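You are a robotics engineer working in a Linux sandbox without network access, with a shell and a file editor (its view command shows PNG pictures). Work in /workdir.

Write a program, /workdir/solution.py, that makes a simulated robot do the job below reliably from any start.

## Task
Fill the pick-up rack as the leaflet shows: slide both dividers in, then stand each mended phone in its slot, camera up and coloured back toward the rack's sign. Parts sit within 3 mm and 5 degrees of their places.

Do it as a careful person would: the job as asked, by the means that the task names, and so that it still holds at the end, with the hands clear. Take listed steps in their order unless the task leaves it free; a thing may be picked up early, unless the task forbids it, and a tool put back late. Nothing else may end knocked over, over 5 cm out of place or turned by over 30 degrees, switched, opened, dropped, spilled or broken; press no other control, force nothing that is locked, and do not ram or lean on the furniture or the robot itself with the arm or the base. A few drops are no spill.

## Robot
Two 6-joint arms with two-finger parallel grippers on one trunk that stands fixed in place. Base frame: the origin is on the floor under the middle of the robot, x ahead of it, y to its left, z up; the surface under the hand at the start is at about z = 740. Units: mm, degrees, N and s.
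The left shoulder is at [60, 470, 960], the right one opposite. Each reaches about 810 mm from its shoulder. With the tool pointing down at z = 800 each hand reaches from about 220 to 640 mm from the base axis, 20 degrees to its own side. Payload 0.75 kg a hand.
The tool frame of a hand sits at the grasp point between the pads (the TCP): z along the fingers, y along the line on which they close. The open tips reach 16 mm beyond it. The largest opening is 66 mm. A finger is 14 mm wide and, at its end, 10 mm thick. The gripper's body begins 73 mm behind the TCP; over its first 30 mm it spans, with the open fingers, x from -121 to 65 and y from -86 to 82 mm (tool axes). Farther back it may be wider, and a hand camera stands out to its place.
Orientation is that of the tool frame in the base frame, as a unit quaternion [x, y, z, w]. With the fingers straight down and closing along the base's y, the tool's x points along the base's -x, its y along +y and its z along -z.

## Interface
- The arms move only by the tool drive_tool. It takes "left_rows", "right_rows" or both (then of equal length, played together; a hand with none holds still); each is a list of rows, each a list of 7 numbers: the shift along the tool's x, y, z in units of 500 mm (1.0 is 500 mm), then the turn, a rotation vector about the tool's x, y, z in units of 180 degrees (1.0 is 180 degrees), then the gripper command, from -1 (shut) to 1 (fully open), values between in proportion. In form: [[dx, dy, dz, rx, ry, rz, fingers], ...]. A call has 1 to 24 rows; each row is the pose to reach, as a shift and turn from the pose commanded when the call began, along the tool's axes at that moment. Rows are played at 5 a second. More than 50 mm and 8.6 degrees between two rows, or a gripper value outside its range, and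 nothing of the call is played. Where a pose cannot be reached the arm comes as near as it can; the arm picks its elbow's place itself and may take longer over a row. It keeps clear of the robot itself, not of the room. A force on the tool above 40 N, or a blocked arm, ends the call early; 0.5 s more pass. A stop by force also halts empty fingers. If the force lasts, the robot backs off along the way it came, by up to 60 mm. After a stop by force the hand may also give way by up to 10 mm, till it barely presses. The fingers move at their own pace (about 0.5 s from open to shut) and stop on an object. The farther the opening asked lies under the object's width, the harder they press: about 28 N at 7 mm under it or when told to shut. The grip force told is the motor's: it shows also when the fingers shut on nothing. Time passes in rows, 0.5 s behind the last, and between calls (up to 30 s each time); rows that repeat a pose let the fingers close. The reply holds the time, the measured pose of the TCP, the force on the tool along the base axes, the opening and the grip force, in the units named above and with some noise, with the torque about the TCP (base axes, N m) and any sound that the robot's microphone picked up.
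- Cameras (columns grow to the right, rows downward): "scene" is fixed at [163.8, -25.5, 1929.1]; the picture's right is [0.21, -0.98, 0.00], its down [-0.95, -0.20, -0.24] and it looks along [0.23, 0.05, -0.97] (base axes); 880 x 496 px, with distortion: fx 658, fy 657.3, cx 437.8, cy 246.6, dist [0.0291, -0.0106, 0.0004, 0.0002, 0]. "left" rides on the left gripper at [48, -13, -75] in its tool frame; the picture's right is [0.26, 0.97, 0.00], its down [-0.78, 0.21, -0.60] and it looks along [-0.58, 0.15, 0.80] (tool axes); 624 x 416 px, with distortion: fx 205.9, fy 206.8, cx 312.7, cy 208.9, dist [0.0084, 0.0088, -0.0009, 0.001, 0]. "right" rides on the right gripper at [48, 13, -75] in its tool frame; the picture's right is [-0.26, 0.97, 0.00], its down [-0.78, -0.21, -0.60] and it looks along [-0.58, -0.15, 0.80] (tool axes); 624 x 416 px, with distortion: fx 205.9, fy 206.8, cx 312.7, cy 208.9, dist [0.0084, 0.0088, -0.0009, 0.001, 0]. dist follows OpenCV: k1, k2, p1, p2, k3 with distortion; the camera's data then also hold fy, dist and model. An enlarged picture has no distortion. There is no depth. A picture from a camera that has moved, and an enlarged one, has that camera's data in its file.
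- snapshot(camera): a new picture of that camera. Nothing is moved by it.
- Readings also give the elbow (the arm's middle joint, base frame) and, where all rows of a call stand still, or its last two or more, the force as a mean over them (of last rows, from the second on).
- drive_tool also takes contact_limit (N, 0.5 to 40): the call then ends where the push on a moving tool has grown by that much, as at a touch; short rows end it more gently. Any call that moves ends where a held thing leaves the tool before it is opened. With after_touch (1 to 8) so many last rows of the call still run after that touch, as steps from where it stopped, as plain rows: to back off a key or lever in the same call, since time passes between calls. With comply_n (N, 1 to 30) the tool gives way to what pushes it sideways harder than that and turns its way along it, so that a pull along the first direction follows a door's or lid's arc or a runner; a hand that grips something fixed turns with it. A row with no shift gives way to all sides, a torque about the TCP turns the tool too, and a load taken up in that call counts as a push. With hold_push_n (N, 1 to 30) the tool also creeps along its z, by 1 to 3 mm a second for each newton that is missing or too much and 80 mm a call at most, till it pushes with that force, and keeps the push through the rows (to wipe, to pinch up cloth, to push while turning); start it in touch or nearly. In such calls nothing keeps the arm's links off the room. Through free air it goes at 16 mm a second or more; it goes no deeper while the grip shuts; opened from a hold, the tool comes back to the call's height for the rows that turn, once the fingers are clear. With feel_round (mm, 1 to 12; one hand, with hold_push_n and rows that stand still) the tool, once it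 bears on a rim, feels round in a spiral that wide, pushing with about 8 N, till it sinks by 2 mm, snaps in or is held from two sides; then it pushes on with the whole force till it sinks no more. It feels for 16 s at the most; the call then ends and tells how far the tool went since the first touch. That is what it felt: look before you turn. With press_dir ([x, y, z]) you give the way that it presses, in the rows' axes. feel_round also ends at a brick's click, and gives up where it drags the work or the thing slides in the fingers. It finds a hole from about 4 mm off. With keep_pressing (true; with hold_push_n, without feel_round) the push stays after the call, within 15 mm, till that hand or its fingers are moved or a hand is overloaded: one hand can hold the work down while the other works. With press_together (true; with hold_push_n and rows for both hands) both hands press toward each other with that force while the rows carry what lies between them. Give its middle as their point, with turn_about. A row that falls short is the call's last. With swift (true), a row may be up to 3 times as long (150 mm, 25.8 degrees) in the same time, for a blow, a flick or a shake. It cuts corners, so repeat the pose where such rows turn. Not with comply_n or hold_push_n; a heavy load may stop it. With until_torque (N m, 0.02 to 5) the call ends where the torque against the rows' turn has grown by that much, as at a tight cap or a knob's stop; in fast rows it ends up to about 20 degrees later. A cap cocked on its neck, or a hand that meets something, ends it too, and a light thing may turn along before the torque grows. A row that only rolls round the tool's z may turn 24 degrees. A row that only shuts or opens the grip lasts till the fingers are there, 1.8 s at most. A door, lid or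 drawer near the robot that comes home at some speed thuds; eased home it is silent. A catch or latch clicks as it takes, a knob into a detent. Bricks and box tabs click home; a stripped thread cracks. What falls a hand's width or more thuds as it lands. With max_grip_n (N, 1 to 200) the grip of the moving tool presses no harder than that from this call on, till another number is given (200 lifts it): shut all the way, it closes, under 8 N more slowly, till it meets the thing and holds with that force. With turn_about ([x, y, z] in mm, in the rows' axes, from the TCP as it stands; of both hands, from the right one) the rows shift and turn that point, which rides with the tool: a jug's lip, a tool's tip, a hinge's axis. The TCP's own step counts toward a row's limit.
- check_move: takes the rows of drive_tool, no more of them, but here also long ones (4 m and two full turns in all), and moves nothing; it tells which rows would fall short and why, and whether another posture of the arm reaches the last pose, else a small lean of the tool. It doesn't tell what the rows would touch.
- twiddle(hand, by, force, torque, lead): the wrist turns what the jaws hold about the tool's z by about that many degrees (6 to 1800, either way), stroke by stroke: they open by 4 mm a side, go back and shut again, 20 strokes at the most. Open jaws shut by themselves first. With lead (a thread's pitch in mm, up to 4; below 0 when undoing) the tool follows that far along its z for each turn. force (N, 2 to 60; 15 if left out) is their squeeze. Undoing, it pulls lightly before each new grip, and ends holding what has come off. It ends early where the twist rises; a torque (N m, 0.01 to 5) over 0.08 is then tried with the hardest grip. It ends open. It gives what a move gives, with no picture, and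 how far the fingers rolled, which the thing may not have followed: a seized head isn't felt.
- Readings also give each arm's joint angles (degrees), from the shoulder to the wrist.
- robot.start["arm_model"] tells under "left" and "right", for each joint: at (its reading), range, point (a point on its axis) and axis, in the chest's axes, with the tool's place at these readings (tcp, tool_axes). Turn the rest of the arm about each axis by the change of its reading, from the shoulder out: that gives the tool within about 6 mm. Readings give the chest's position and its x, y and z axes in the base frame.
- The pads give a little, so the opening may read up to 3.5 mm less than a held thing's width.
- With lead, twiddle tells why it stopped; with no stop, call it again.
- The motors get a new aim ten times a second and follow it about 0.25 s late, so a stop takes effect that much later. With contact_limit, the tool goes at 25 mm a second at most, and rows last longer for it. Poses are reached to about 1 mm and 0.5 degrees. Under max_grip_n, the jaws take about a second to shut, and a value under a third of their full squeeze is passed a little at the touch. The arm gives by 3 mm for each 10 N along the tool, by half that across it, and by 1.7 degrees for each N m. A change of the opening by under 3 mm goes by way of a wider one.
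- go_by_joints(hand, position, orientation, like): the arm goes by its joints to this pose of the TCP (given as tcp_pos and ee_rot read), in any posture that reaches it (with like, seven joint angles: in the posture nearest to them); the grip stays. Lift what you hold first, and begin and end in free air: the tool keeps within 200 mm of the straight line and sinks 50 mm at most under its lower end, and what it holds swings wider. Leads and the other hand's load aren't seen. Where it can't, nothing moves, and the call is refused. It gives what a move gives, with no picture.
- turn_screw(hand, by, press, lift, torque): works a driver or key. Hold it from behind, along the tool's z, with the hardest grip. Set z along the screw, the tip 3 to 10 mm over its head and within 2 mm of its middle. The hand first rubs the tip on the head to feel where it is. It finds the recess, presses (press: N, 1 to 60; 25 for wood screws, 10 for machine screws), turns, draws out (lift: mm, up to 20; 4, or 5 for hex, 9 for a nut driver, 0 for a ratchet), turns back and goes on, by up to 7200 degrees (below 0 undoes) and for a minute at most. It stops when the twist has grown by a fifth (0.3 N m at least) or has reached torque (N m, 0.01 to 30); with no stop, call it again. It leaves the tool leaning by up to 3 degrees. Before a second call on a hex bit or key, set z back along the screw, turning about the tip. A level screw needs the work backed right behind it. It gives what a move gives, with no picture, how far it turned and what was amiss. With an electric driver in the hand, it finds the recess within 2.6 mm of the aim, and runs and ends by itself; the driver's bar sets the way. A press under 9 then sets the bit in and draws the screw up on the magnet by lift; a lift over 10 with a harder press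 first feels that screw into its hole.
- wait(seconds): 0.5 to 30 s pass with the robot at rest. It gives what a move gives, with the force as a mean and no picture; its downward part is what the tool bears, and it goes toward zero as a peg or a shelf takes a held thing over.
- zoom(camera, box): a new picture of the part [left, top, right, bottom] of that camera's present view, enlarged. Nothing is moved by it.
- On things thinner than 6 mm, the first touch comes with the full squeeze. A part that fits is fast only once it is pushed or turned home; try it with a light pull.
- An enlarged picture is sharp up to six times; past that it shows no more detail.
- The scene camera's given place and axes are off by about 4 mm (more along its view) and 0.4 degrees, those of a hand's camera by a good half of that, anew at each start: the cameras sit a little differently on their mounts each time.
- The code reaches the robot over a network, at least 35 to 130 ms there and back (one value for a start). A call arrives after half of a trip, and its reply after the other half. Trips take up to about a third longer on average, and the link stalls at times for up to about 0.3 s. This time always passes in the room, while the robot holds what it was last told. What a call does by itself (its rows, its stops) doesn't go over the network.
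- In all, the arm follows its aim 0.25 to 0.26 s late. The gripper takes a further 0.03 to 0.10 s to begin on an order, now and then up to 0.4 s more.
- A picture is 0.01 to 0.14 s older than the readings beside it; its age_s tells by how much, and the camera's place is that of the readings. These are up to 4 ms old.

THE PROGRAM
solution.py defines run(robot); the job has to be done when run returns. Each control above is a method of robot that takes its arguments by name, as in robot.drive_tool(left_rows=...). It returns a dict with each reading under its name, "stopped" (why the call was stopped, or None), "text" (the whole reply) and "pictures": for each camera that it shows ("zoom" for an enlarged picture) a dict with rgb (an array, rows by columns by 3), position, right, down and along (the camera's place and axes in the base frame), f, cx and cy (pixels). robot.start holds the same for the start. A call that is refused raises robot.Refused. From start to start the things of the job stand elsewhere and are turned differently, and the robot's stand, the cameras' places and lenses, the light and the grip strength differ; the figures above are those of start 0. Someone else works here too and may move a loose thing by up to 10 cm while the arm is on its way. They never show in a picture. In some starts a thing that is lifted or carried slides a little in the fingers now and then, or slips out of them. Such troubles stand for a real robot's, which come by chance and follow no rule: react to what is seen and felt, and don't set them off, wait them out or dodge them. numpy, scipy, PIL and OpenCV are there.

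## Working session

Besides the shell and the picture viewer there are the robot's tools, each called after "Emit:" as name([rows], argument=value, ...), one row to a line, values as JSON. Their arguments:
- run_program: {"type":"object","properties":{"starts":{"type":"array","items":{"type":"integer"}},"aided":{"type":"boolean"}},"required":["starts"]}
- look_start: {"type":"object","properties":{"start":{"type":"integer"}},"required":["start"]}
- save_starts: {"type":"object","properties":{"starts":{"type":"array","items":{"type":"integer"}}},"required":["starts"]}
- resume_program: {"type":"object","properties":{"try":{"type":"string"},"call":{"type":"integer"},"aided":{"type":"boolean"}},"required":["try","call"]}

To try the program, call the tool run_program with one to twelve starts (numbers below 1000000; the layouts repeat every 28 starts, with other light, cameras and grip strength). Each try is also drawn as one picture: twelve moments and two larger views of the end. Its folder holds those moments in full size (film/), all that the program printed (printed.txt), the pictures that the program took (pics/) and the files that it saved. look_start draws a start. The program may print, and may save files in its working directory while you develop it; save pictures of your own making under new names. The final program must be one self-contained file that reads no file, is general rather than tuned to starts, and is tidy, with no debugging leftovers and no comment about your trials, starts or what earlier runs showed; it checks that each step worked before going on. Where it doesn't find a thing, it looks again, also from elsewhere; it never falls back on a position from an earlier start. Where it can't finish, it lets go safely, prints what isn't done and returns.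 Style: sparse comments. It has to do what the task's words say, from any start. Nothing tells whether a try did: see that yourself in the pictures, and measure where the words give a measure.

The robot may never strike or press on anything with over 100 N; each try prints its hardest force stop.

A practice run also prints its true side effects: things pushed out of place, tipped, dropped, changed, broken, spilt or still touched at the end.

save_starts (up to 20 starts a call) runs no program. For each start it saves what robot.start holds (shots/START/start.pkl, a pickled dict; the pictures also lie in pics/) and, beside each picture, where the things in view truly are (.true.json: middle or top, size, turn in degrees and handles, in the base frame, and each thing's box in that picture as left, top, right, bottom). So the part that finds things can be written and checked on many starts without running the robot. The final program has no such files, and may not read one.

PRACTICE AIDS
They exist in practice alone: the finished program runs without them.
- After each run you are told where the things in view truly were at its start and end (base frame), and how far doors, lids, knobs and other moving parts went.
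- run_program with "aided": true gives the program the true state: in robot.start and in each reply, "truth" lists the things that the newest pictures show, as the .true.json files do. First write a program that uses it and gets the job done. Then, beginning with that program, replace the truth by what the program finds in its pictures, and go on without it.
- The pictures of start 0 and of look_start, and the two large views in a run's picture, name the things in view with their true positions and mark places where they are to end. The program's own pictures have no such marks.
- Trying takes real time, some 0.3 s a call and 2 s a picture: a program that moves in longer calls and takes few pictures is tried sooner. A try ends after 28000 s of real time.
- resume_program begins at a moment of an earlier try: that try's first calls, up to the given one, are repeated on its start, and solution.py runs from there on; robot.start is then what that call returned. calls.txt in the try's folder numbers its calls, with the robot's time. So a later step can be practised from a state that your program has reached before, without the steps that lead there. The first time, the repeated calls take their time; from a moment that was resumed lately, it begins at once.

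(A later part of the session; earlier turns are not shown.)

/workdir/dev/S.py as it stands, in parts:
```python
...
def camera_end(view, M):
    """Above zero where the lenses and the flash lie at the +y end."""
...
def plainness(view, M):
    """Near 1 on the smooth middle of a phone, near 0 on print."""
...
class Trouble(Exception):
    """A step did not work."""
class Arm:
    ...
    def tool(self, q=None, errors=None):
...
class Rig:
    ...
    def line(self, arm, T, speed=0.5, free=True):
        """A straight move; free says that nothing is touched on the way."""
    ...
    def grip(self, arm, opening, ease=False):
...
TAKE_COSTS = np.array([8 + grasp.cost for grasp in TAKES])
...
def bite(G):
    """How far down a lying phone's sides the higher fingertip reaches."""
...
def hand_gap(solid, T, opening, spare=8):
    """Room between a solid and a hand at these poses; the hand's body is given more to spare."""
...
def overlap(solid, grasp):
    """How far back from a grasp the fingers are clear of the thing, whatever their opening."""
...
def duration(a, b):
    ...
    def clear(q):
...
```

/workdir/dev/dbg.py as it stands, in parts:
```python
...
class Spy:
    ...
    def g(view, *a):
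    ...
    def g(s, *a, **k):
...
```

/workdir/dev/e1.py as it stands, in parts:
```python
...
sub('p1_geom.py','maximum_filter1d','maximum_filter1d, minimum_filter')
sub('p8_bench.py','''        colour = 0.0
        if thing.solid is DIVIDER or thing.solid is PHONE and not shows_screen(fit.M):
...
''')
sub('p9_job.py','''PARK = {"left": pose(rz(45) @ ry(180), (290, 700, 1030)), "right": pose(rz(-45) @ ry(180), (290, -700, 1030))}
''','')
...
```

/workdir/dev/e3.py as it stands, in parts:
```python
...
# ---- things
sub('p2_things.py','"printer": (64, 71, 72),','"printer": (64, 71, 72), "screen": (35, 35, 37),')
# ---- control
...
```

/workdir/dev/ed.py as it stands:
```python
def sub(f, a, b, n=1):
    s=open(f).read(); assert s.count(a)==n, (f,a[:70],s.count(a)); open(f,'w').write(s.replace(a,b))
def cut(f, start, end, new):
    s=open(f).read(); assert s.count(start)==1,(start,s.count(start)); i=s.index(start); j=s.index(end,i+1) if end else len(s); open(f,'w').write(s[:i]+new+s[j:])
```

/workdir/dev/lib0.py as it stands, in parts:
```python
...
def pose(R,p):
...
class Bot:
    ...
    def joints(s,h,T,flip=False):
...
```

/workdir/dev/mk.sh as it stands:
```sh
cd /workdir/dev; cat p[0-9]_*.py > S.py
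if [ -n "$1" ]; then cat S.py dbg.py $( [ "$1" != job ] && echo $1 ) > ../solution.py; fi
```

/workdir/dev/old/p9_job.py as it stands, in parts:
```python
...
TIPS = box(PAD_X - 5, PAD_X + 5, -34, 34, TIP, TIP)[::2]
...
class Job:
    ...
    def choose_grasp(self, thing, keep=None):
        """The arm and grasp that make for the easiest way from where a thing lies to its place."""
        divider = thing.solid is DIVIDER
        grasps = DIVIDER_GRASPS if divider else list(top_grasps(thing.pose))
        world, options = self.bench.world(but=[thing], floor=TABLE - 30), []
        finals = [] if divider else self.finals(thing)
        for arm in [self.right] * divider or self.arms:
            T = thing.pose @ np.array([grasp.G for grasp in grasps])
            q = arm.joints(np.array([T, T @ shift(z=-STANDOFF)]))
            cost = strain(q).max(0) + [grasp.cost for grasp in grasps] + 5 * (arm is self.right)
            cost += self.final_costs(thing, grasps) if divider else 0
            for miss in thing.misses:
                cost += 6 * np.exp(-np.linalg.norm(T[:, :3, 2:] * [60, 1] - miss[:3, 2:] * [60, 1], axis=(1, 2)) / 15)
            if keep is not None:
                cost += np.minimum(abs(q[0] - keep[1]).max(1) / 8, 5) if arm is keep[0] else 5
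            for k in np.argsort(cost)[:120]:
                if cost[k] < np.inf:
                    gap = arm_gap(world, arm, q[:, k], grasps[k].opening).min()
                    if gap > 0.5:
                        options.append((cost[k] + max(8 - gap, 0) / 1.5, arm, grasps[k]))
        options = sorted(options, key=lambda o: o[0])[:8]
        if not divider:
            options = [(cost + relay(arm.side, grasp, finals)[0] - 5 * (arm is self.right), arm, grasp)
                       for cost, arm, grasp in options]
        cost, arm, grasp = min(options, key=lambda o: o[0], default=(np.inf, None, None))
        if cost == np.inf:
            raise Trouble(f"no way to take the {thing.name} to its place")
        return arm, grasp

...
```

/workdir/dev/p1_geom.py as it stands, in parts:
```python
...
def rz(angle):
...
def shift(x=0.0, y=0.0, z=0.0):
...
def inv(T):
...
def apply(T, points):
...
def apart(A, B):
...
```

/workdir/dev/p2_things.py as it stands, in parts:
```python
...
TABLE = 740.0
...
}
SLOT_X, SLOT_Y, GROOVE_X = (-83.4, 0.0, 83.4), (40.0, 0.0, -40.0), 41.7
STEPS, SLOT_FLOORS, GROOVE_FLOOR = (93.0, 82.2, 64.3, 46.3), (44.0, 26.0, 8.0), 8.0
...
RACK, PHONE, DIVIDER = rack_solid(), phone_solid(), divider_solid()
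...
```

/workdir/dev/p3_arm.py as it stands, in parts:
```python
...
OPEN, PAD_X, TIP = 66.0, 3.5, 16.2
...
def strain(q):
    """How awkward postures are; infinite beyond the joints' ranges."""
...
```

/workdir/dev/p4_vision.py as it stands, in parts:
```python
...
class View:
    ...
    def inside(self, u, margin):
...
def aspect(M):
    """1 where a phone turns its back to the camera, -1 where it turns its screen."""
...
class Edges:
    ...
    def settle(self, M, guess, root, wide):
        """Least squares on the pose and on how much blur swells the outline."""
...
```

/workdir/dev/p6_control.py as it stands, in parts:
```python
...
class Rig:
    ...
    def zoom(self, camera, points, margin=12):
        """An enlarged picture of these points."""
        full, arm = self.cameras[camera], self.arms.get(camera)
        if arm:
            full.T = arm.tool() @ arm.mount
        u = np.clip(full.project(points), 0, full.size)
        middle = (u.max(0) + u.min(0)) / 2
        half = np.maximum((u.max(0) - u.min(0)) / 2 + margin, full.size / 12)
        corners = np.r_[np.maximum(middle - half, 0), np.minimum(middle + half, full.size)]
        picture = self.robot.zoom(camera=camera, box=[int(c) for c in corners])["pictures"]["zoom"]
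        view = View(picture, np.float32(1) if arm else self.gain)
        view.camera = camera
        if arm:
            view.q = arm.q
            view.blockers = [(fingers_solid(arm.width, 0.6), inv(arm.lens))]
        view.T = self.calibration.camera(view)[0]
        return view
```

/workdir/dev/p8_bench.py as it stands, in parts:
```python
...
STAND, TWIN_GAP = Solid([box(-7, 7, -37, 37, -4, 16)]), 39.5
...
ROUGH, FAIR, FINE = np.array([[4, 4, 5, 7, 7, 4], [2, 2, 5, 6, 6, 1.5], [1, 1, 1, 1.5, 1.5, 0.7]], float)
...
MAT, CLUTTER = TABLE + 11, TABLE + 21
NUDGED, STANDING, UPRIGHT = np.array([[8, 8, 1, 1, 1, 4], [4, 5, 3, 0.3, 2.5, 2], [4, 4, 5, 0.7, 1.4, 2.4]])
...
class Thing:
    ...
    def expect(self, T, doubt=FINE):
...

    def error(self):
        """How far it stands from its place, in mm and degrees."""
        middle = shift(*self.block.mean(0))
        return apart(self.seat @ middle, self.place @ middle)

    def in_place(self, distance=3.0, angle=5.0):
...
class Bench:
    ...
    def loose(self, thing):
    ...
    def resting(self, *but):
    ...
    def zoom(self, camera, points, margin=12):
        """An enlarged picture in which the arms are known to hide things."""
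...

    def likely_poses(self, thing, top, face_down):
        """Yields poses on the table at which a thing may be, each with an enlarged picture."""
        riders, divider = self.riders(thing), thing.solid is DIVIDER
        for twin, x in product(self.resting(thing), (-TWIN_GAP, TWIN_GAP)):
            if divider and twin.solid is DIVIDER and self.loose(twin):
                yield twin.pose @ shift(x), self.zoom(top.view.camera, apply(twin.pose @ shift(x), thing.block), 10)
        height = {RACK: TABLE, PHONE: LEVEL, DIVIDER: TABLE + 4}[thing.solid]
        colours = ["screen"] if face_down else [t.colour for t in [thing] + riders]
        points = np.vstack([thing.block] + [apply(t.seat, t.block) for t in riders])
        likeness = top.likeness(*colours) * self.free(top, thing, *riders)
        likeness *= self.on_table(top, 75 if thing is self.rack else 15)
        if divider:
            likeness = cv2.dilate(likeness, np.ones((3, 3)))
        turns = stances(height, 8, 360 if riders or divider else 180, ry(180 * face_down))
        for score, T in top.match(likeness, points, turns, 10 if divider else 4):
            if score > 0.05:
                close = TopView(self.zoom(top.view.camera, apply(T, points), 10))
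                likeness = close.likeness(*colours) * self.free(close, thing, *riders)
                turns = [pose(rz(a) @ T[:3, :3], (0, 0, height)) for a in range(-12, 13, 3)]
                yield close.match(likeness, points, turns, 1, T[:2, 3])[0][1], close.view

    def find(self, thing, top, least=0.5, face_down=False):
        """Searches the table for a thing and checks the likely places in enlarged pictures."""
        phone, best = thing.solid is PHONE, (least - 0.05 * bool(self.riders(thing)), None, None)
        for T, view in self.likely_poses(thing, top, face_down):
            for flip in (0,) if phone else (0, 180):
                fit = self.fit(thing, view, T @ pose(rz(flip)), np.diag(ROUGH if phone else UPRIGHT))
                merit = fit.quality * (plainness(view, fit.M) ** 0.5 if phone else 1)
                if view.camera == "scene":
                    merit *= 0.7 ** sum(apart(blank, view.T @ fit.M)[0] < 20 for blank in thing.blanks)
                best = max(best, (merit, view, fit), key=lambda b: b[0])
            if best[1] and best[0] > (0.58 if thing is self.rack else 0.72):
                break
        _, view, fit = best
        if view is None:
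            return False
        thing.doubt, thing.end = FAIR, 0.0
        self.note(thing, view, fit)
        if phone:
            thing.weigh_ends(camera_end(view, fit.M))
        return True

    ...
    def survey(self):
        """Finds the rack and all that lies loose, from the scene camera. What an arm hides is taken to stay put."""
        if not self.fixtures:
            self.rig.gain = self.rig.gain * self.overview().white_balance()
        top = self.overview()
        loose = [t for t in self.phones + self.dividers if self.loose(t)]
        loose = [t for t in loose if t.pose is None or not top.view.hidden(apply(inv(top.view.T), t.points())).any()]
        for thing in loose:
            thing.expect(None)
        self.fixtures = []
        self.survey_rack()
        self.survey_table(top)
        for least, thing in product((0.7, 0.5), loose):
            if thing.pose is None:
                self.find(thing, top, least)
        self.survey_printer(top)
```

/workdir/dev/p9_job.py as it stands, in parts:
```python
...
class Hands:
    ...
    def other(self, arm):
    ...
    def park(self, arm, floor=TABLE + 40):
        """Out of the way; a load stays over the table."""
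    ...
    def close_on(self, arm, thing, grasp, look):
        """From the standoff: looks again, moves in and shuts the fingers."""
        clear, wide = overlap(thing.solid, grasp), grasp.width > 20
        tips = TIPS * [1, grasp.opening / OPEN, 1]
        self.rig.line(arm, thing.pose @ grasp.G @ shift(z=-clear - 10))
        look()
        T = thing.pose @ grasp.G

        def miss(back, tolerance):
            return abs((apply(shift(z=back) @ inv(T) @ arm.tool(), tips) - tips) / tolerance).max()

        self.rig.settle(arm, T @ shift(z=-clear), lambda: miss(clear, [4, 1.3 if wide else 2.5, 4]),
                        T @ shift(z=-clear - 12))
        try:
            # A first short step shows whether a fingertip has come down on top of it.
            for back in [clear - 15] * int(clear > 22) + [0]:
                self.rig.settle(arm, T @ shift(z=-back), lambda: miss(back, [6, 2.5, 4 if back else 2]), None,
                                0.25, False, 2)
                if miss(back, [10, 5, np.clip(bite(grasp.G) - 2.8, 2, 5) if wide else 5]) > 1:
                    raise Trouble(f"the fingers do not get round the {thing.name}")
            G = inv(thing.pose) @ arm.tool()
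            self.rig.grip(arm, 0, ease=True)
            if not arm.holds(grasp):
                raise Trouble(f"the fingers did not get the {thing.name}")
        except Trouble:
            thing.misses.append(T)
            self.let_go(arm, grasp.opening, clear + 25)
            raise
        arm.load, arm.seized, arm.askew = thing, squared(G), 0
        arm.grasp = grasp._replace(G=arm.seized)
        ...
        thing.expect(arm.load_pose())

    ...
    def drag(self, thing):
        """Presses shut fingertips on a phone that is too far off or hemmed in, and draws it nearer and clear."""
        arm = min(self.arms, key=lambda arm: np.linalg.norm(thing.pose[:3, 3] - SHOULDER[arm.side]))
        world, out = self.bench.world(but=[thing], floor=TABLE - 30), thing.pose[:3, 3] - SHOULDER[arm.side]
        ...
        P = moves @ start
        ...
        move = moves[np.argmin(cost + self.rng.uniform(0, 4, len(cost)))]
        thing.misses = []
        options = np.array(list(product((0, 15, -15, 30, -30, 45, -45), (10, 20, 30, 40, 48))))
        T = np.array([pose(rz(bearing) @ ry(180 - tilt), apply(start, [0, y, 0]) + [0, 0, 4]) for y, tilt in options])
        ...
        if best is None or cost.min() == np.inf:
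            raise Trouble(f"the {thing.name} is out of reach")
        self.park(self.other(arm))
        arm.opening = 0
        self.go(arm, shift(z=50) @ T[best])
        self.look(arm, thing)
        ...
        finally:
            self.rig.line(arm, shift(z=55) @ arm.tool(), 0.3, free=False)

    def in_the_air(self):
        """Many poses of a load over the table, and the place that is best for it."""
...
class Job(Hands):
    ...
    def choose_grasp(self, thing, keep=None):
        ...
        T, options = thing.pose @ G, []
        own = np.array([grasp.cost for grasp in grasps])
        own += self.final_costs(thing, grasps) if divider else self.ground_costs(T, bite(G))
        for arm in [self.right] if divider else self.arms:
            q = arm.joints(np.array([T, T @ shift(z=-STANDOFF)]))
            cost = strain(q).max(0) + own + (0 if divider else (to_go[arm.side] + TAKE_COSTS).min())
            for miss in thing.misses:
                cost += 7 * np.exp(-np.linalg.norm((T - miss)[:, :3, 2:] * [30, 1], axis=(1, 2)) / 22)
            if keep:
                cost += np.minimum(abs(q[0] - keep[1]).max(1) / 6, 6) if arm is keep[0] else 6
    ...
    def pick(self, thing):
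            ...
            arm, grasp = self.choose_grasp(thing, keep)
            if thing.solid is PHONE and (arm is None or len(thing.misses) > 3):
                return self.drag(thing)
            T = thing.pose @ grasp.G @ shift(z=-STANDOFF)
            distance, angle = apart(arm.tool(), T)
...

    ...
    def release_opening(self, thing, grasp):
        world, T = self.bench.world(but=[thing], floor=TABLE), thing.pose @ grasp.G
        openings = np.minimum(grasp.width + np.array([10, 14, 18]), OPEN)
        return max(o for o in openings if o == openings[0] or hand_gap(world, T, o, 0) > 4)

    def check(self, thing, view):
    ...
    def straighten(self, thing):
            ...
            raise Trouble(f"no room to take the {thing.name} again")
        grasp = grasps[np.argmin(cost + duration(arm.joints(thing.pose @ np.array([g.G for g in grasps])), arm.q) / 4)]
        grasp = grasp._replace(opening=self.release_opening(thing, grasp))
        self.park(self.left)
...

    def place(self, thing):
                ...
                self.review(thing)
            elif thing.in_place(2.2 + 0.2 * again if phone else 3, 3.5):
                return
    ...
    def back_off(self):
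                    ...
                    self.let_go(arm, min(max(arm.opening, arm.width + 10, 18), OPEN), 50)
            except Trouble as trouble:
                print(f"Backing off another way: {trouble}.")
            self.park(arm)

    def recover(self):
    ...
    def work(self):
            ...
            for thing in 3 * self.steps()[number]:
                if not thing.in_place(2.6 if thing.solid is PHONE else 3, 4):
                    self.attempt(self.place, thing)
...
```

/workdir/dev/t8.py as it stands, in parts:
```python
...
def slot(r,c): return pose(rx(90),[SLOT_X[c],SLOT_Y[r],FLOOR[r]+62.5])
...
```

View /workdir/pics/m.png

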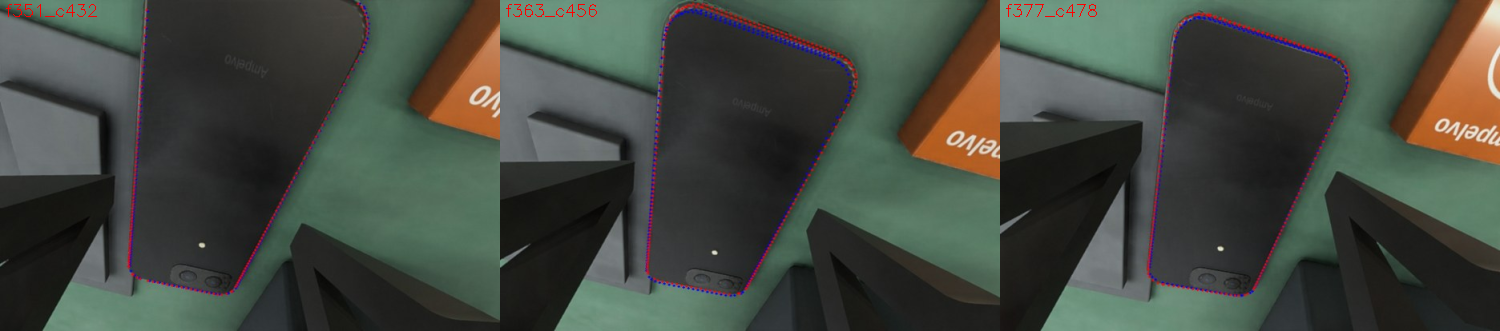

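```bash
cd /workdir/dev; grep -n 'SLOT_Y' p*.py; cat > e12.py <<'EOF'
from ed import *
f='p9_job.py'
cut(f,'''        clear, wide = overlap(thing.solid, grasp), grasp.width > 20
''','''        tips = TIPS * [1, grasp.opening''','''        clear, wide = overlap(thing.solid, grasp), grasp.width > 20
        depth = bite(grasp.G) if wide and not grasp.final else 7
''')
cut(f,'''            # A first short step shows whether''','''            G = inv(thing.pose) @ arm.tool()
            self.rig.grip(arm, 0''','''            # A first short step shows whether a fingertip has come down on top of it.
            spare = depth - 7 if depth > 9 else 0
            for back in [clear - 15] * int(clear > 22 + spare) + [spare]:
                self.rig.settle(arm, T @ shift(z=-back), lambda: miss(back, [6, 2.5, 3 if back else 2]), None,
                                0.25, False, 2)
                if miss(back, [10, 5, np.clip(depth - spare - 2.8, 2, 5) if wide else 5]) > 1:
                    raise Trouble(f"the fingers do not get round the {thing.name}")
            # A deeper hold is firmer, but what the phone lies on may be in the way.
            for back in 0, spare:
                if spare and miss(0, [10, 5, 2.5]) > 1:
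                    self.rig.line(arm, T @ shift(z=-back), 0.25, free=False)
''')
sub(f,'''        """Presses shut fingertips on a phone that is too far off or hemmed in, and draws it nearer and clear."""
''','''        """Presses shut fingertips on a phone that is far off or hemmed in and draws it clear; False if it cannot."""
''')
sub(f,'''        thing.misses = []
        options =''','''        options =''')
sub(f,'''            raise Trouble(f"the {thing.name} is out of reach")
        self.park(self.other(arm))
        arm.opening = 0
''','''            return False
        self.park(self.other(arm))
        arm.opening, thing.misses = 0, []
''')
sub(f,'''            self.rig.line(arm, shift(z=55) @ arm.tool(), 0.3, free=False)
''','''            self.rig.line(arm, shift(z=55) @ arm.tool(), 0.3, free=False)
        return True
''')
sub(f,'''            if thing.solid is PHONE and (arm is None or len(thing.misses) > 3):
                return self.drag(thing)
''','''            if thing.solid is PHONE and (arm is None or len(thing.misses) > 3) and self.drag(thing):
                return
            if arm is None:
                raise Trouble(f"the {thing.name} is out of reach")
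''')
sub(f,'''            cost = strain(q).max(0) + own + (0 if divider else (to_go[arm.side] + TAKE_COSTS).min())
            for miss in thing.misses:
                cost += 7 * np.exp(-np.linalg.norm((T - miss)[:, :3, 2:] * [30, 1], axis=(1, 2)) / 22)
''','''            cost = strain(q).max(0) + own + (0 if divider else (to_go[arm.side] + TAKE_COSTS).min())
''')
sub(f,'''        own = np.array([grasp.cost for grasp in grasps])
        own +=''','''        own = np.array([grasp.cost for grasp in grasps]) + thing.miss_costs(T)
        own +=''')
sub(f,'''        grasp = grasps[np.argmin(cost + duration(arm.joints(thing.pose @ np.array([g.G for g in grasps])), arm.q) / 4)]
''','''        T = thing.pose @ np.array([grasp.G for grasp in grasps])
        grasp = grasps[np.argmin(cost + thing.miss_costs(T) + duration(arm.joints(T), arm.q) / 4)]
''')
sub(f,'''        world, T = self.bench.world(but=[thing], floor=TABLE), thing.pose @ grasp.G
        openings = np.minimum(grasp.width + np.array([10, 14, 18]), OPEN)
        return max(o for o in openings if o == openings[0] or hand_gap(world, T, o, 0) > 4)
''','''        """An opening that leaves the fingers about as much room outside as inside."""
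        world, T = self.bench.world(but=[thing], floor=TABLE), thing.pose @ grasp.G
        extra = max(e for e in (10, 14, 18) if e == 10 or hand_gap(world, T, grasp.width + e, 0) > e / 2 - 2.5)
        return min(grasp.width + extra, OPEN)
''')
sub(f,'thing.in_place(2.6 if','thing.in_place(2.4 if')
sub(f,'thing.in_place(2.2 + 0.2 * again if','thing.in_place(2.1 + 0.2 * again if')
f='p8_bench.py'
sub(f,'''    def error(self):''','''    def miss_costs(self, T):
        """Counts against tool poses that are like those which failed."""
        return sum(9 * np.exp(-np.linalg.norm((T - miss)[:, :3, 2:] * [30, 1], axis=(1, 2)) / 20) for miss in self.misses)

    def error(self):''')
cut(f,'    def likely_poses(','        height = {RACK','''    def likely_poses(self, thing, top, face_down, hints):
        """Yields poses on the table at which a thing may be, each with an enlarged picture."""
        riders, divider = self.riders(thing), thing.solid is DIVIDER
        twins = [t for t in self.resting(thing) if divider and t.solid is DIVIDER and self.loose(t)]
        for T in [*hints, *(twin.pose @ shift(x) for twin in twins for x in (-TWIN_GAP, TWIN_GAP))]:
            yield T, self.zoom(top.view.camera, apply(T, thing.block), 10)
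''')
cut(f,'    def find(self','        _, view, fit = best','''    def merit(self, thing, view, fit):
        """How much a fit looks like the thing itself, and not like print, a mat or what was mistaken for it before."""
        merit = fit.quality
        if thing.solid is PHONE:
            lenses = aspect(fit.M) < 0 or abs(camera_end(view, fit.M)) > 1
            merit *= plainness(view, fit.M) ** 0.5 * (1 if lenses else 0.8)
        if view.camera == "scene":
            merit *= 0.7 ** sum(apart(blank, view.T @ fit.M)[0] < 20 for blank in thing.blanks)
        return merit

    def find(self, thing, top, least=0.5, face_down=False, hints=()):
        """Searches the table for a thing and checks the likely places in enlarged pictures."""
        phone, best = thing.solid is PHONE, (least - 0.05 * bool(self.riders(thing)), None, None)
        enough = 0.58 if thing is self.rack else 0.72
        for T, view in self.likely_poses(thing, top, face_down, hints):
            for variant in [shift(y=y) for y in (0, 13, -13)] if phone else [pose(rz(0)), pose(rz(180))]:
                fit = self.fit(thing, view, T @ variant, np.diag(ROUGH if phone else UPRIGHT))
                best = max(best, (self.merit(thing, view, fit), view, fit), key=lambda b: b[0])
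                if phone and (best[0] > enough or fit.quality < 0.25):
                    break
            if best[1] and best[0] > enough:
                break
''')
sub(f,'''        for thing in loose:
            thing.expect(None)
''','''        hints = {t: [t.pose] if t.pose is not None and t.pose[2, 3] < CLUTTER + 10 else [] for t in loose}
        for thing in loose:
            thing.expect(None)
''')
sub(f,"self.find(thing, top, least)\n","self.find(thing, top, least, hints=hints[thing])\n")
sub('p2_things.py','''SLOT_X, SLOT_Y, GROOVE_X = (-83.4, 0.0, 83.4), (40.0, 0.0, -40.0), 41.7''','''# A phone's lenses stand out toward the sign, so its body belongs a little behind the middle of its slot.
SLOT_X, SLOT_Y, GROOVE_X = (-83.4, 0.0, 83.4), (40.3, 0.3, -39.7), 41.7''')
EOF
python3 e12.py && sh mk.sh && sed -n '/def close_on/,/def let_go/p' p9_job.py; cat p4_vision.py
```

```text
p2_things.py:14:SLOT_X, SLOT_Y, GROOVE_X = (-83.4, 0.0, 83.4), (40.0, 0.0, -40.0), 41.7
p8_bench.py:59:                     for colours, y, floor in zip(LEAFLET, SLOT_Y, SLOT_FLOORS)]
p9_job.py:300:    row = SLOT_Y.index(thing.place[1, 3])
    def close_on(self, arm, thing, grasp, look):
        """From the standoff: looks again, moves in and shuts the fingers."""
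        clear, wide = overlap(thing.solid, grasp), grasp.width > 20
        depth = bite(grasp.G) if wide and not grasp.final else 7
        tips = TIPS * [1, grasp.opening / OPEN, 1]
        self.rig.line(arm, thing.pose @ grasp.G @ shift(z=-clear - 10))
        look()
        T = thing.pose @ grasp.G

        def miss(back, tolerance):
            return abs((apply(shift(z=back) @ inv(T) @ arm.tool(), tips) - tips) / tolerance).max()

        self.rig.settle(arm, T @ shift(z=-clear), lambda: miss(clear, [4, 1.3 if wide else 2.5, 4]),
                        T @ shift(z=-clear - 12))
        try:
            # A first short step shows whether a fingertip has come down on top of it.
            spare = depth - 7 if depth > 9 else 0
            for back in [clear - 15] * int(clear > 22 + spare) + [spare]:
                self.rig.settle(arm, T @ shift(z=-back), lambda: miss(back, [6, 2.5, 3 if back else 2]), None,
                                0.25, False, 2)
                if miss(back, [10, 5, np.clip(depth - spare - 2.8, 2, 5) if wide else 5]) > 1:
                    raise Trouble(f"the fingers do not get round the {thing.name}")
            # A deeper hold is firmer, but what the phone lies on may be in the way.
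            for back in 0, spare:
                if spare and miss(0, [10, 5, 2.5]) > 1:
                    self.rig.line(arm, T @ shift(z=-back), 0.25, free=False)
            G = inv(thing.pose) @ arm.tool()
            self.rig.grip(arm, 0, ease=True)
            if not arm.holds(grasp):
                raise Trouble(f"the fingers did not get the {thing.name}")
        except Trouble:
            thing.misses.append(T)
            self.let_go(arm, grasp.opening, clear + 25)
            raise
        arm.load, arm.seized, arm.askew = thing, squared(G), 0
        arm.grasp = grasp._replace(G=arm.seized)
        thing.seat, thing.checked, thing.sought, thing.misses, thing.blanks = None, False, False, [], []
        thing.expect(arm.load_pose())

    def let_go(self, arm, opening, distance):


# ---------------------------------------------------------------- fitting solids to pictures

DRAWS, SCATTER = np.random.default_rng(0).normal(size=(2500, 6)), np.random.default_rng(0).random((1500, 2))


def tone(rgb):
    """Two colour differences and the brightness, all logarithmic."""
    r, g, b = np.moveaxis(np.log(np.asarray(rgb, np.float32) + 12), -1, 0)
    return np.stack([(r - g) * 0.707, (r + g - 2 * b) * 0.408, (r + g + b) / 3], -1)


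def unlike(tones, reference, shade=0.45):
    """How far tones lie from a reference tone. On strong colours hue counts most and shade least."""
    strength = np.hypot(*reference[:2])
    light = (tones[..., 2] - reference[2]) / (0.35 + 0.9 * strength)
    light = np.maximum(light, -shade * light)
    if strength < 0.13:
        return np.sqrt((((tones - reference)[..., :2] / 0.1) ** 2).sum(-1) + light ** 2)
    a, b = reference[:2] / strength
    along = np.maximum(tones[..., 0] * a + tones[..., 1] * b, 0)
    hue = (tones[..., 1] * a - tones[..., 0] * b) / (0.045 + 0.16 * along)
    return np.sqrt(hue ** 2 + (np.log((along + 0.06) / (strength + 0.06)) / 0.5) ** 2 + light ** 2)


class View:
    """A picture without distortion. Poses called M are in the camera's frame."""

    def __init__(self, picture, gain=np.float32(1)):
        self.f, self.c = picture["f"], np.array([picture["cx"], picture["cy"]])
        U, _, V = np.linalg.svd(np.c_[picture["right"], picture["down"], picture["along"]])
        self.told = self.T = pose(U @ V, picture["position"])
        self.image = np.minimum(picture["rgb"].astype(np.float32) * gain, 255 * gain.min())
        self.size = np.array(self.image.shape[1::-1])
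        self.blockers, self.camera, self.q = [], None, None

    def project(self, points):
        return self.pixels(apply(inv(self.T), points))

    def pixels(self, P):
        return self.c + self.f * P[..., :2] / np.maximum(P[..., 2:], 1e-3)

    def rays(self, u):
        return np.concatenate([(u - self.c) / self.f, np.ones(u.shape[:-1] + (1,))], -1)

    def inside(self, u, margin):
        return ((u >= margin) & (u <= self.size - 1 - margin)).all(-1)

    def sample(self, u, image=None):
        u = u.astype(np.float32)
        return cv2.remap(self.image if image is None else image, u[..., 0], u[..., 1], cv2.INTER_LINEAR,
                         borderMode=cv2.BORDER_REPLICATE)

    def hidden(self, P):
        out = np.zeros(P.shape[:-1], bool)
        for solid, M in self.blockers:
            out |= hit(solid, M, P)[0] < 1
        return out

    def edge_points(self, solid, M, spacing):
        """Visible points on edges: on the solid, in the picture, their normals there, and which are outline."""
        E = solid.edges
        facing = ((E[:, 2:4] * (inv(M)[:3, 3] - E[:, :1])).sum(-1) > 0) & ~mirrors(solid, M, E[:, 2:4])
        rim = facing.sum(1) == 1
        shown = rim | (facing.all(1) & ((E[:, 2] * E[:, 3]).sum(1) < 0.8))
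        inner = np.where(rim[:, None], -np.where(facing[:, :1], E[:, 3], E[:, 2]), unit(E[:, 4] - E[:, 0]))[shown]
        E, rim = E[shown], rim[shown]
        length = np.linalg.norm(self.pixels(apply(M, E[:, 0])) - self.pixels(apply(M, E[:, 1])), axis=1)
        ends = np.r_[0, np.cumsum(np.clip(length / spacing, 1e-3, 80))]
        at = np.arange(0.5, ends[-1])
        i = np.searchsorted(ends, at) - 1
        X = E[i, 0] + ((at - ends[i]) / np.diff(ends)[i])[:, None] * (E[i, 1] - E[i, 0])
        P = apply(M, X)
        u = self.pixels(P)
        keep = (P[:, 2] > 20) & self.inside(u, 4) & ~self.hidden(P)
        if len(solid.pieces) > 1:
            keep &= hit(solid, M, P)[0] > 1 - 0.6 / np.linalg.norm(P, axis=1)
        along = unit(self.pixels(apply(M, X + 0.1 * unit(E[i, 1] - E[i, 0]))) - u)
        n = np.c_[-along[:, 1], along[:, 0]]
        inward = self.pixels(apply(M, X + 0.1 * inner[i])) - u
        n[(n * inward).sum(1) > 0] *= -1
        return X[keep], u[keep], n[keep], rim[i][keep]

    def profiles(self, u, n, offsets, blur):
        image = cv2.GaussianBlur(self.image, (0, 0), blur)
        line = u[:, None] + offsets[..., None] * n[:, None]
        side = np.c_[n[:, 1], -n[:, 0]][:, None]
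        return sum(self.sample(line + k * side, image) for k in (-2, 0, 2)) / 3

    def slopes(self, M, X, n):
        """Pixels that edge points move along their normals, for each mm and degree of the solid."""
        P = apply(M, X)
        z = P[:, 2:]
        g = self.f * np.c_[n / z, -(n * P[:, :2]).sum(1, keepdims=True) / z ** 2] @ M[:3, :3]
        return np.c_[g, np.radians(np.cross(X, g))]

    def colour_of(self, solid, M):
        """Taken from the faces that are seen most squarely, since gloss pales the others."""
        corners = np.clip(self.pixels(apply(M, solid.points)), 0, self.size - 1)
        u = corners.min(0) + np.ptp(corners, axis=0) * SCATTER
        depth, square, _ = facing(solid, M, self.rays(u))
        u, depth, square = u[square > 0], depth[square > 0], square[square > 0]
        shown = ~self.hidden(self.rays(u) * depth[:, None])
        if shown.sum() < 5:
            return np.zeros(3)
        return np.median(self.sample(u[None, shown & (square >= min(0.5, np.sort(square[shown])[-5] * 0.8))])[0], 0)


def mirrors(solid, M, normals):
    """A phone's screen seen nearly edge on shows only its surroundings."""
    return (normals[..., 2] < -0.99) & (solid is PHONE and aspect(M) > -0.3)


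def aspect(M):
    """1 where a phone turns its back to the camera, -1 where it turns its screen."""
    return unit(inv(M)[:3, 3])[2]


def hit(solid, M, rays):
    back = inv(M)
    depth, face = solid.cast(back[:3, 3], rays.reshape(-1, 3) @ back[:3, :3].T)
    return depth.reshape(rays.shape[:-1]), face.reshape(rays.shape[:-1])


def facing(solid, M, rays):
    """Where rays meet a solid, the cosine of their slant (0 on a phone's screen, -1 for a miss) and the normals."""
    depth, face = hit(solid, M, rays)
    normal = solid.planes[face, :3] @ M[:3, :3].T
    square = -(normal * unit(rays)).sum(-1) * ((solid.planes[face, 2] > -0.99) | (solid is not PHONE))
    return depth, np.where(face < 0, -1, square), normal


class Edges:
    """Points on a solid's edges, with a score for each offset at which the edge might truly lie."""

    def __init__(self, view, X, u, n, rim, scores, step):
        self.view, self.X, self.u, self.n, self.rim, self.scores = view, X, u, n, rim, scores
        self.step, self.reach = step * np.ones((len(X), 1)), scores.shape[1] // 2

    def search(self, M, root):
        """The best pose out of many drawn from the spread root."""
        J = self.view.slopes(M, self.X, self.n) @ root / self.step
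        rows = np.arange(len(J))
        centre, spread = np.zeros(6), np.eye(6) * 1.2
        for _ in range(6):
            blur = np.clip(0.15 * np.sqrt(((J @ spread) ** 2).sum(1).mean()), 0.7, 3)
            scores = np.pad(gaussian_filter1d(self.scores.clip(0) ** 2, blur, axis=1) * blur, ((0, 0), (1, 1)))
            trial = centre + DRAWS @ spread.T
            at = np.clip(np.rint(trial @ J.T).astype(int) + self.reach + 1, 0, scores.shape[1] - 1)
            best = trial[np.argsort(0.001 * (trial ** 2).sum(1) - scores[rows, at].mean(1))[:40]]
            centre, spread = best[:10].mean(0), np.linalg.cholesky(np.cov(best.T) * 1.5 + 1e-4 * np.eye(6))
        return M @ twist(root @ best[0])

    def settle(self, M, guess, root, wide):
        """Least squares on the pose and on how much blur swells the outline."""
        a, b, c = self.scores[:, :-2], self.scores[:, 1:-1], self.scores[:, 2:]
        weight = np.where((b > a) & (b >= c) & (b > 0.25), b, 0) ** 3
        place = np.arange(1 - self.reach, self.reach) + np.clip((a - c) / np.minimum(a - 2 * b + c, -1e-6), -1, 1) / 2
        prior, swell = block_diag(inv(root @ root.T), 2.0), 0.0
        for sigma in np.geomspace(wide, 0.8, 8):
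            now = ((self.view.pixels(apply(M, self.X)) - self.u) * self.n).sum(1) + swell * self.rim
            error = place * self.step - now[:, None]
            w = weight * np.exp(-0.5 * (error / (sigma * self.step)) ** 2)
            total = w.sum(1)
            self.found = total / (total + 0.05)
            J = np.c_[self.view.slopes(M, self.X, self.n), self.rim]
            trust = self.found / (2 * self.step[:, 0]) ** 2
            H = J.T @ (J * trust[:, None])
            pull = J.T @ (trust * (w * error).sum(1) / (total + 1e-9)) - prior @ np.r_[untwist(inv(guess) @ M), swell]
            step = np.linalg.solve(H + prior, pull)
            M, swell = M @ twist(step[:6]), swell + step[6]
        self.information = H[:6, :6] - np.outer(H[6, :6], H[6, :6]) / (H + prior)[6, 6]
        return M

    def result(self, M):
        weights = 1 / self.step[:, 0]
        return Fit(M, np.average(self.found, weights=weights), self.information, weights.sum())


def outline_edges(view, solid, M, colour, step, reach):
    X, u, n, rim = view.edge_points(solid, M, 6)
    if rim.sum() < 12:
        return None
    beside = view.rays(u[:, None] + np.array([-2.5, 2.5])[:, None] * step * n[:, None])
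    _, square, normal = facing(solid, M, beside)
    keep = rim | (square >= 0).all(1) if len(solid.pieces) == 1 else rim & (square[:, 1] < 0)
    if keep.sum() < 12:
        return None
    X, u, n, rim, square = X[keep], u[keep], n[keep], rim[keep], np.where(rim, square[:, 0], square.min(1))[keep]
    more_lit = np.diff(normal[keep] @ view.T[2, :3])
    steps = np.maximum(step, 0.4 * view.f / apply(M, X)[:, 2:])
    real = view.profiles(u, n, np.arange(-reach - 3, reach + 4) * steps, 0.6 * step)
    far = unlike(tone(real), tone(colour))
    within, beyond = (far[:, :-6] + far[:, 1:-5]) / 2, (far[:, 5:-1] + far[:, 6:]) / 2
    against_light = np.clip(-2 * more_lit * np.sign((real[:, 4:-2] - real[:, 2:-4]).sum(2)), 0, 1)
    fitting = np.where(rim[:, None],
                       0.7 + 0.7 * (beyond - within) / (beyond + within + 0.3) - 0.15 * np.clip(within - 1.5, 0, 3),
                       0.9 - 0.25 * np.clip(np.maximum(within, beyond) - 1.5, 0, 3))
    if solid is PHONE:
        fitting += (0.8 - fitting) * np.clip(2.25 - 5 * abs(square[:, None]), 0, 1)
    fitting -= 0.35 * against_light * ~rim[:, None]
    change = np.linalg.norm(real[:, 4:-2] - real[:, 2:-4], axis=2)
    level = real[:, 3:-3].mean(2).min(1, keepdims=True) * 0.05 + 4
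    peak = change / maximum_filter1d(change + 1e-3, 5, axis=1)
    scores = peak * change / (change + level) * gaussian_filter1d(fitting.clip(0.2, 1), 1.0, axis=1)
    return Edges(view, X, u, n, rim, scores, steps)


def face_shades(solid):
    normal, offset = solid.planes[:, :3], -solid.planes[:, 3]
    outer = ((abs(normal[:, 0]) > 0.99) & (offset > 128)) | ((abs(normal[:, 1]) > 0.99) & (offset > 57))
    _, first, kind = np.unique(np.c_[np.round(normal * 2.4) + 0.0, outer], axis=0, return_index=True,
                               return_inverse=True)
    up = normal[first, 2]
    return kind.ravel(), np.where(up > 0.85, 1, np.where(up > 0.2, 0.88, np.where(outer[first], 0.66, 0.48)))


RACK_KIND, RACK_SHADE = face_shades(RACK)


def rack_edges(view, M, step, reach, learn):
    """The rack's edges lie close together, so whole rendered profiles are matched."""
    X, u, n, _ = view.edge_points(RACK, M, 7)
    half, none = 4, len(RACK_SHADE)
    rays = view.rays(u[:, None] + np.arange(-3 * half - 1, 3 * half + 2)[:, None] / 3 * step * n[:, None])
    depth, face = hit(RACK, M, rays)
    keep = ~view.hidden(rays[:, ::13] * np.minimum(depth[:, ::13, None], 2000)).any(1)
    if keep.sum() < 20:
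        return None
    X, u, n, face = X[keep], u[keep], n[keep], face[keep]
    kind = np.where(face < 0, none, RACK_KIND[face])
    real = view.profiles(u, n, np.arange(-half - reach, half + reach + 1) * step, 0.55 * step)
    middle, coarse = real[:, reach:reach + 2 * half + 1], kind[:, 1::3]
    colours = np.r_[RACK_SHADE, 0][:, None] ** [1, 1, 1.6] * np.percentile(middle[coarse < none], 80, axis=0)
    for k in range(none * learn):
        pure = (kind[:, :-2:3] == k) & (coarse == k) & (kind[:, 2::3] == k)
        if pure.sum() > 15:
            colours[k] = np.median(middle[pure], 0)
    light = (middle.sum(2) * (coarse < none)).sum(1) / (colours[coarse].sum((1, 2)) + 1)
    model = colours[kind] * (light.clip(0.3, 1.3)[:, None, None] if learn else 1)
    behind = np.where(coarse[:, :1] == none, real[:, 0], real[:, -1])
    model = np.where((kind == none)[..., None], behind[:, None], model)
    model = np.diff(gaussian_filter1d(model, 2.4, axis=1, mode="nearest")[:, 1::3], axis=1)
    model *= np.hanning(2 * half + 4)[2:-2, None] ** 0.5
    windows = np.lib.stride_tricks.sliding_window_view(np.diff(real, axis=1), 2 * half, axis=1)
    size = np.sqrt((model ** 2).sum((1, 2)))[:, None]
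    scores = np.einsum("nsck,nkc->ns", windows, model) / (size + 3)
    scores /= np.sqrt((windows ** 2).sum((2, 3)) + (0.6 * size) ** 2 + 16)
    keep = size[:, 0] > 7
    if keep.sum() < 20:
        return None
    return Edges(view, X[keep], u[keep], n[keep], np.zeros(keep.sum()), scores[keep], step)


Fit = namedtuple("Fit", "M quality information points", defaults=[0.0, np.zeros((6, 6)), 0])


def spread(*parts):
    """Root of the sum of spreads, each given as (frame within the solid's frame, six deviations or a root)."""
    total = np.zeros((6, 6))
    for T, deviations in parts:
        R = T[:3, :3]
        A = np.block([[R, np.radians(np.cross(T[:3, 3], R.T).T)], [np.zeros((3, 3)), R]])
        A = A @ (np.diag(deviations) if np.ndim(deviations) == 1 else deviations)
        total += A @ A.T
    return np.linalg.cholesky(total)


def fit_outline(view, solid, guess, root, colour):
    X, _, n, _ = view.edge_points(solid, guess, 12)
    span = 2.8 * np.sqrt(((view.slopes(guess, X, n) @ root) ** 2).sum(1).max(initial=0))
    first = np.clip(span / 25, 1.5, 3)
    M = guess
    for step, reach in (first, int(np.clip(span / first, 6, 35))), (1.5, 7), (1, 5), (1, 3):
        edges = outline_edges(view, solid, M, colour, step, reach)
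        if edges is None:
            return Fit(guess)
        if M is guess:
            M = edges.settle(edges.search(M, root), guess, root, 1.5)
        else:
            M = edges.settle(M, guess, root, reach / 2)
        colour = view.colour_of(solid, M) if solid is PHONE else colour
    return edges.result(M)


def turn_onto_rack(view, M, widest, rolls):
    """Turns the camera so that the rack's edges meet those in the picture best."""
    _, u, n, _ = view.edge_points(RACK, M, 9)
    if len(u) < 20:
        return M
    face = hit(RACK, M, view.rays(u[:, None] + np.array([-4, 4])[:, None] * n[:, None]))[1]
    contrast = np.diff(np.where(face < 0, 0.3, RACK_SHADE[RACK_KIND[face]]))[:, 0]
    grey = np.log(cv2.GaussianBlur(view.image[..., 0], (0, 0), 2.5) + 20)
    slope = np.dstack([cv2.Sobel(grey, cv2.CV_32F, 1, 0), cv2.Sobel(grey, cv2.CV_32F, 0, 1)]) / 8
    slope /= np.linalg.norm(slope, axis=2, keepdims=True) + 0.015
    rays = view.rays(u)
    axis = unit(rays.mean(0))
    across = unit(np.cross([0, 1, 0], axis))
    axes = np.array([across, np.cross(axis, across)])
    steps = np.arange(-widest, widest, max(np.degrees(3 / view.f), widest / 30))
    grid = np.stack(np.meshgrid(steps, steps), -1).reshape(-1, 2)
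    best = -np.inf, np.eye(3)
    for roll in np.arange(-int(rolls / 1.5), int(rolls / 1.5) + 1) * 1.5:
        P = rays @ rot(axis * roll).T
        moves = np.array([view.pixels(P @ rot(a).T) - view.pixels(P @ rot(-a).T) for a in axes]) / 2
        U = view.pixels(P).astype(np.float32) + np.tensordot(grid, moves, 1).astype(np.float32)
        score = (np.einsum("gnk,nk->gn", view.sample(U, slope), n.astype(np.float32)) * view.inside(U, 0)) @ contrast
        if score.max() > best[0]:
            best = score.max(), rot(grid[score.argmax()] @ axes) @ rot(axis * roll)
    return pose(best[1]) @ M


def onto_silhouette(view, M, guess, root):
    """Within the rack a fit can be off by the width of a chamfer; against the table it cannot."""
    for step, reach in (1.5, 7), (1, 5):
        edges = outline_edges(view, RACK, M, COLOURS["rack"], step, reach)
        if edges is not None:
            start = edges.search(M, np.diag([0.5, 2, 0.5, 0.05, 0.05, 0.4])) if step > 1 else M
            M = edges.settle(start, guess, root, 2)
    return M


def fit_rack(view, guess, root):
    widest = min(np.degrees(2.5 * np.linalg.norm(root[:3]) / np.linalg.norm(guess[:3, 3])), 9)
    M = guess
    if widest > 2.5 or view.camera == "scene":
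        M = turn_onto_rack(view, guess, widest, max(widest, 2 * np.linalg.norm(root[5])))
    for step, reach in (2.5, 6), (1.6, 5), (1, 5), (1, 3):
        if reach == 3:
            M = onto_silhouette(view, M, guess, root)
        edges = rack_edges(view, M, step, reach, step < 2)
        if edges is None:
            return Fit(guess)
        M = edges.settle(M, guess, root, reach * 0.6)
    return edges.result(M)
```

```bash
cd /workdir/dev; python3 - <<'EOF'
from ed import *
sub('p8_bench.py','''        return sum(9 * np.exp(-np.linalg.norm((T - miss)[:, :3, 2:] * [30, 1], axis=(1, 2)) / 20) for miss in self.misses)
''','''        distances = [np.linalg.norm((T - miss)[:, :3, 2:] * [30, 1], axis=(1, 2)) for miss in self.misses]
        return sum(9 * np.exp(-distance / 20) for distance in distances)
''')
EOF
sh mk.sh job; awk 'length>120{print FILENAME": "FNR}' p[0-9]_*.py; python3 -m pyflakes S.py 2>&1 | head; (OMP_NUM_THREADS=1 timeout 550 python3 t17.py 0 2 4 > /tmp/a.txt 2>&1 &  OMP_NUM_THREADS=1 timeout 550 python3 t17.py 9 11 13 > /tmp/b.txt 2>&1; wait); cat /tmp/a.txt /tmp/b.txt; sed -n 1,60p p1_geom.py; sed -n 110,130p p6_control.py
```

```text
python3.13: No module named pyflakes
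0 slide [-36.   0. -18.] 0 0 1 1 1 1 1 1 1 1 1 rows 2268 calls 333 cpu 37
2 0 0 2 1 1 1 1 3 2 2 1 rows 2407 calls 365 cpu 44
4 0 0 2 3 1 1 1 2 2 1 1 rows 2563 calls 373 cpu 43
9 0 0 2 3 1 1 1 2 2 1 1 rows 2452 calls 369 cpu 35
11 0 0 1 3 1 3 1 2 2 2 1 rows 2616 calls 388 cpu 45
13 0 0 1 1 1 1 1 2 2 1 1 rows 2252 calls 338 cpu 38
from collections import namedtuple
from functools import cached_property, lru_cache
from itertools import combinations, product
from types import SimpleNamespace

import cv2
import numpy as np
from scipy.fft import irfft2, next_fast_len, rfft2
from scipy.linalg import block_diag
from scipy.ndimage import gaussian_filter1d, maximum_filter, maximum_filter1d, minimum_filter
from scipy.sparse.csgraph import dijkstra
from scipy.spatial import ConvexHull
from scipy.spatial.transform import Rotation

# ---------------------------------------------------------------- poses


def rot(vector):
    return cv2.Rodrigues(np.radians(np.asarray(vector, float)))[0]


def rx(angle):
    return rot([angle, 0, 0])


def ry(angle):
    return rot([0, angle, 0])


def rz(angle):
    return rot([0, 0, angle])


def rotvec(R):
    return np.degrees(Rotation.from_matrix(R[..., :3, :3]).as_rotvec())


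def pose(R=None, p=(0, 0, 0)):
    T = np.eye(4)
    if R is not None:
        T[:3, :3] = R
    T[:3, 3] = p
    return T


def shift(x=0.0, y=0.0, z=0.0):
    return pose(None, (x, y, z))


def inv(T):
    return np.linalg.inv(T)


def apply(T, points):
    moved = np.asarray(points, float) @ T[..., :3, :3].swapaxes(-1, -2)
    return moved + (T[:3, 3] if T.ndim == 2 else T[..., None, :3, 3])


def twist(d):
    return pose(rot(d[3:]), d[:3])
    def __init__(self, arms):
        self.arms, self.values, self.marks = arms, np.zeros(24), {}
        self.covariance = np.diag(1 / self.PRIOR)

    def camera(self, view, values=None):
        values = self.values[None, self.PARTS[view.camera]] if values is None else values
        if view.camera == "scene":
            return view.told @ np.array([twist(v) for v in values])
        return self.arms[view.camera].tool(view.q, values) @ self.arms[view.camera].lens

    def slopes(self, view, before, after):
        """The twist of before @ camera @ after, and how it changes with the camera's values."""
        part = self.PARTS[view.camera]
        trials = self.values[part] + np.vstack([0 * part, 0.01 * np.eye(len(part))])
        r = untwist(before @ self.camera(view, trials) @ after)
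        return r[0], (r[1:] - r[0]).T / 0.01

    def doubt(self, view):
        """Root of the spread of a camera's pose, in its own frame."""
        J, part = self.slopes(view, inv(view.T), np.eye(4))[1], self.PARTS[view.camera]
        rest = [0.1, 0.01] if view.camera == "scene" else [1.0, 0.4]
```

```bash
cd /workdir/dev; python3 - <<'EOF'
from ed import *
sub('p6_control.py','''        picture = self.robot.zoom(camera=camera, box=[int(c) for c in corners])["pictures"]["zoom"]
''','''        try:
            picture = self.robot.zoom(camera=camera, box=[int(c) for c in corners])["pictures"]["zoom"]
        except self.robot.Refused as refusal:
            raise Trouble(f"a picture was refused: {refusal}")
''')
sub('p9_job.py','''            except Trouble as trouble:
                if attempt == 5:
                    raise
''','''            except (Trouble, ValueError) as trouble:
                if attempt == 5:
                    raise Trouble(trouble)
''')
EOF
sh mk.sh job; mkdir -p old/v10; cp p[0-9]_*.py old/v10/; python3 -c "import S"; rm -rf ../runs/0[01]* ../runs/020_* 2>/dev/null; du -sh ../runs
```

```text
955M	../runs
```

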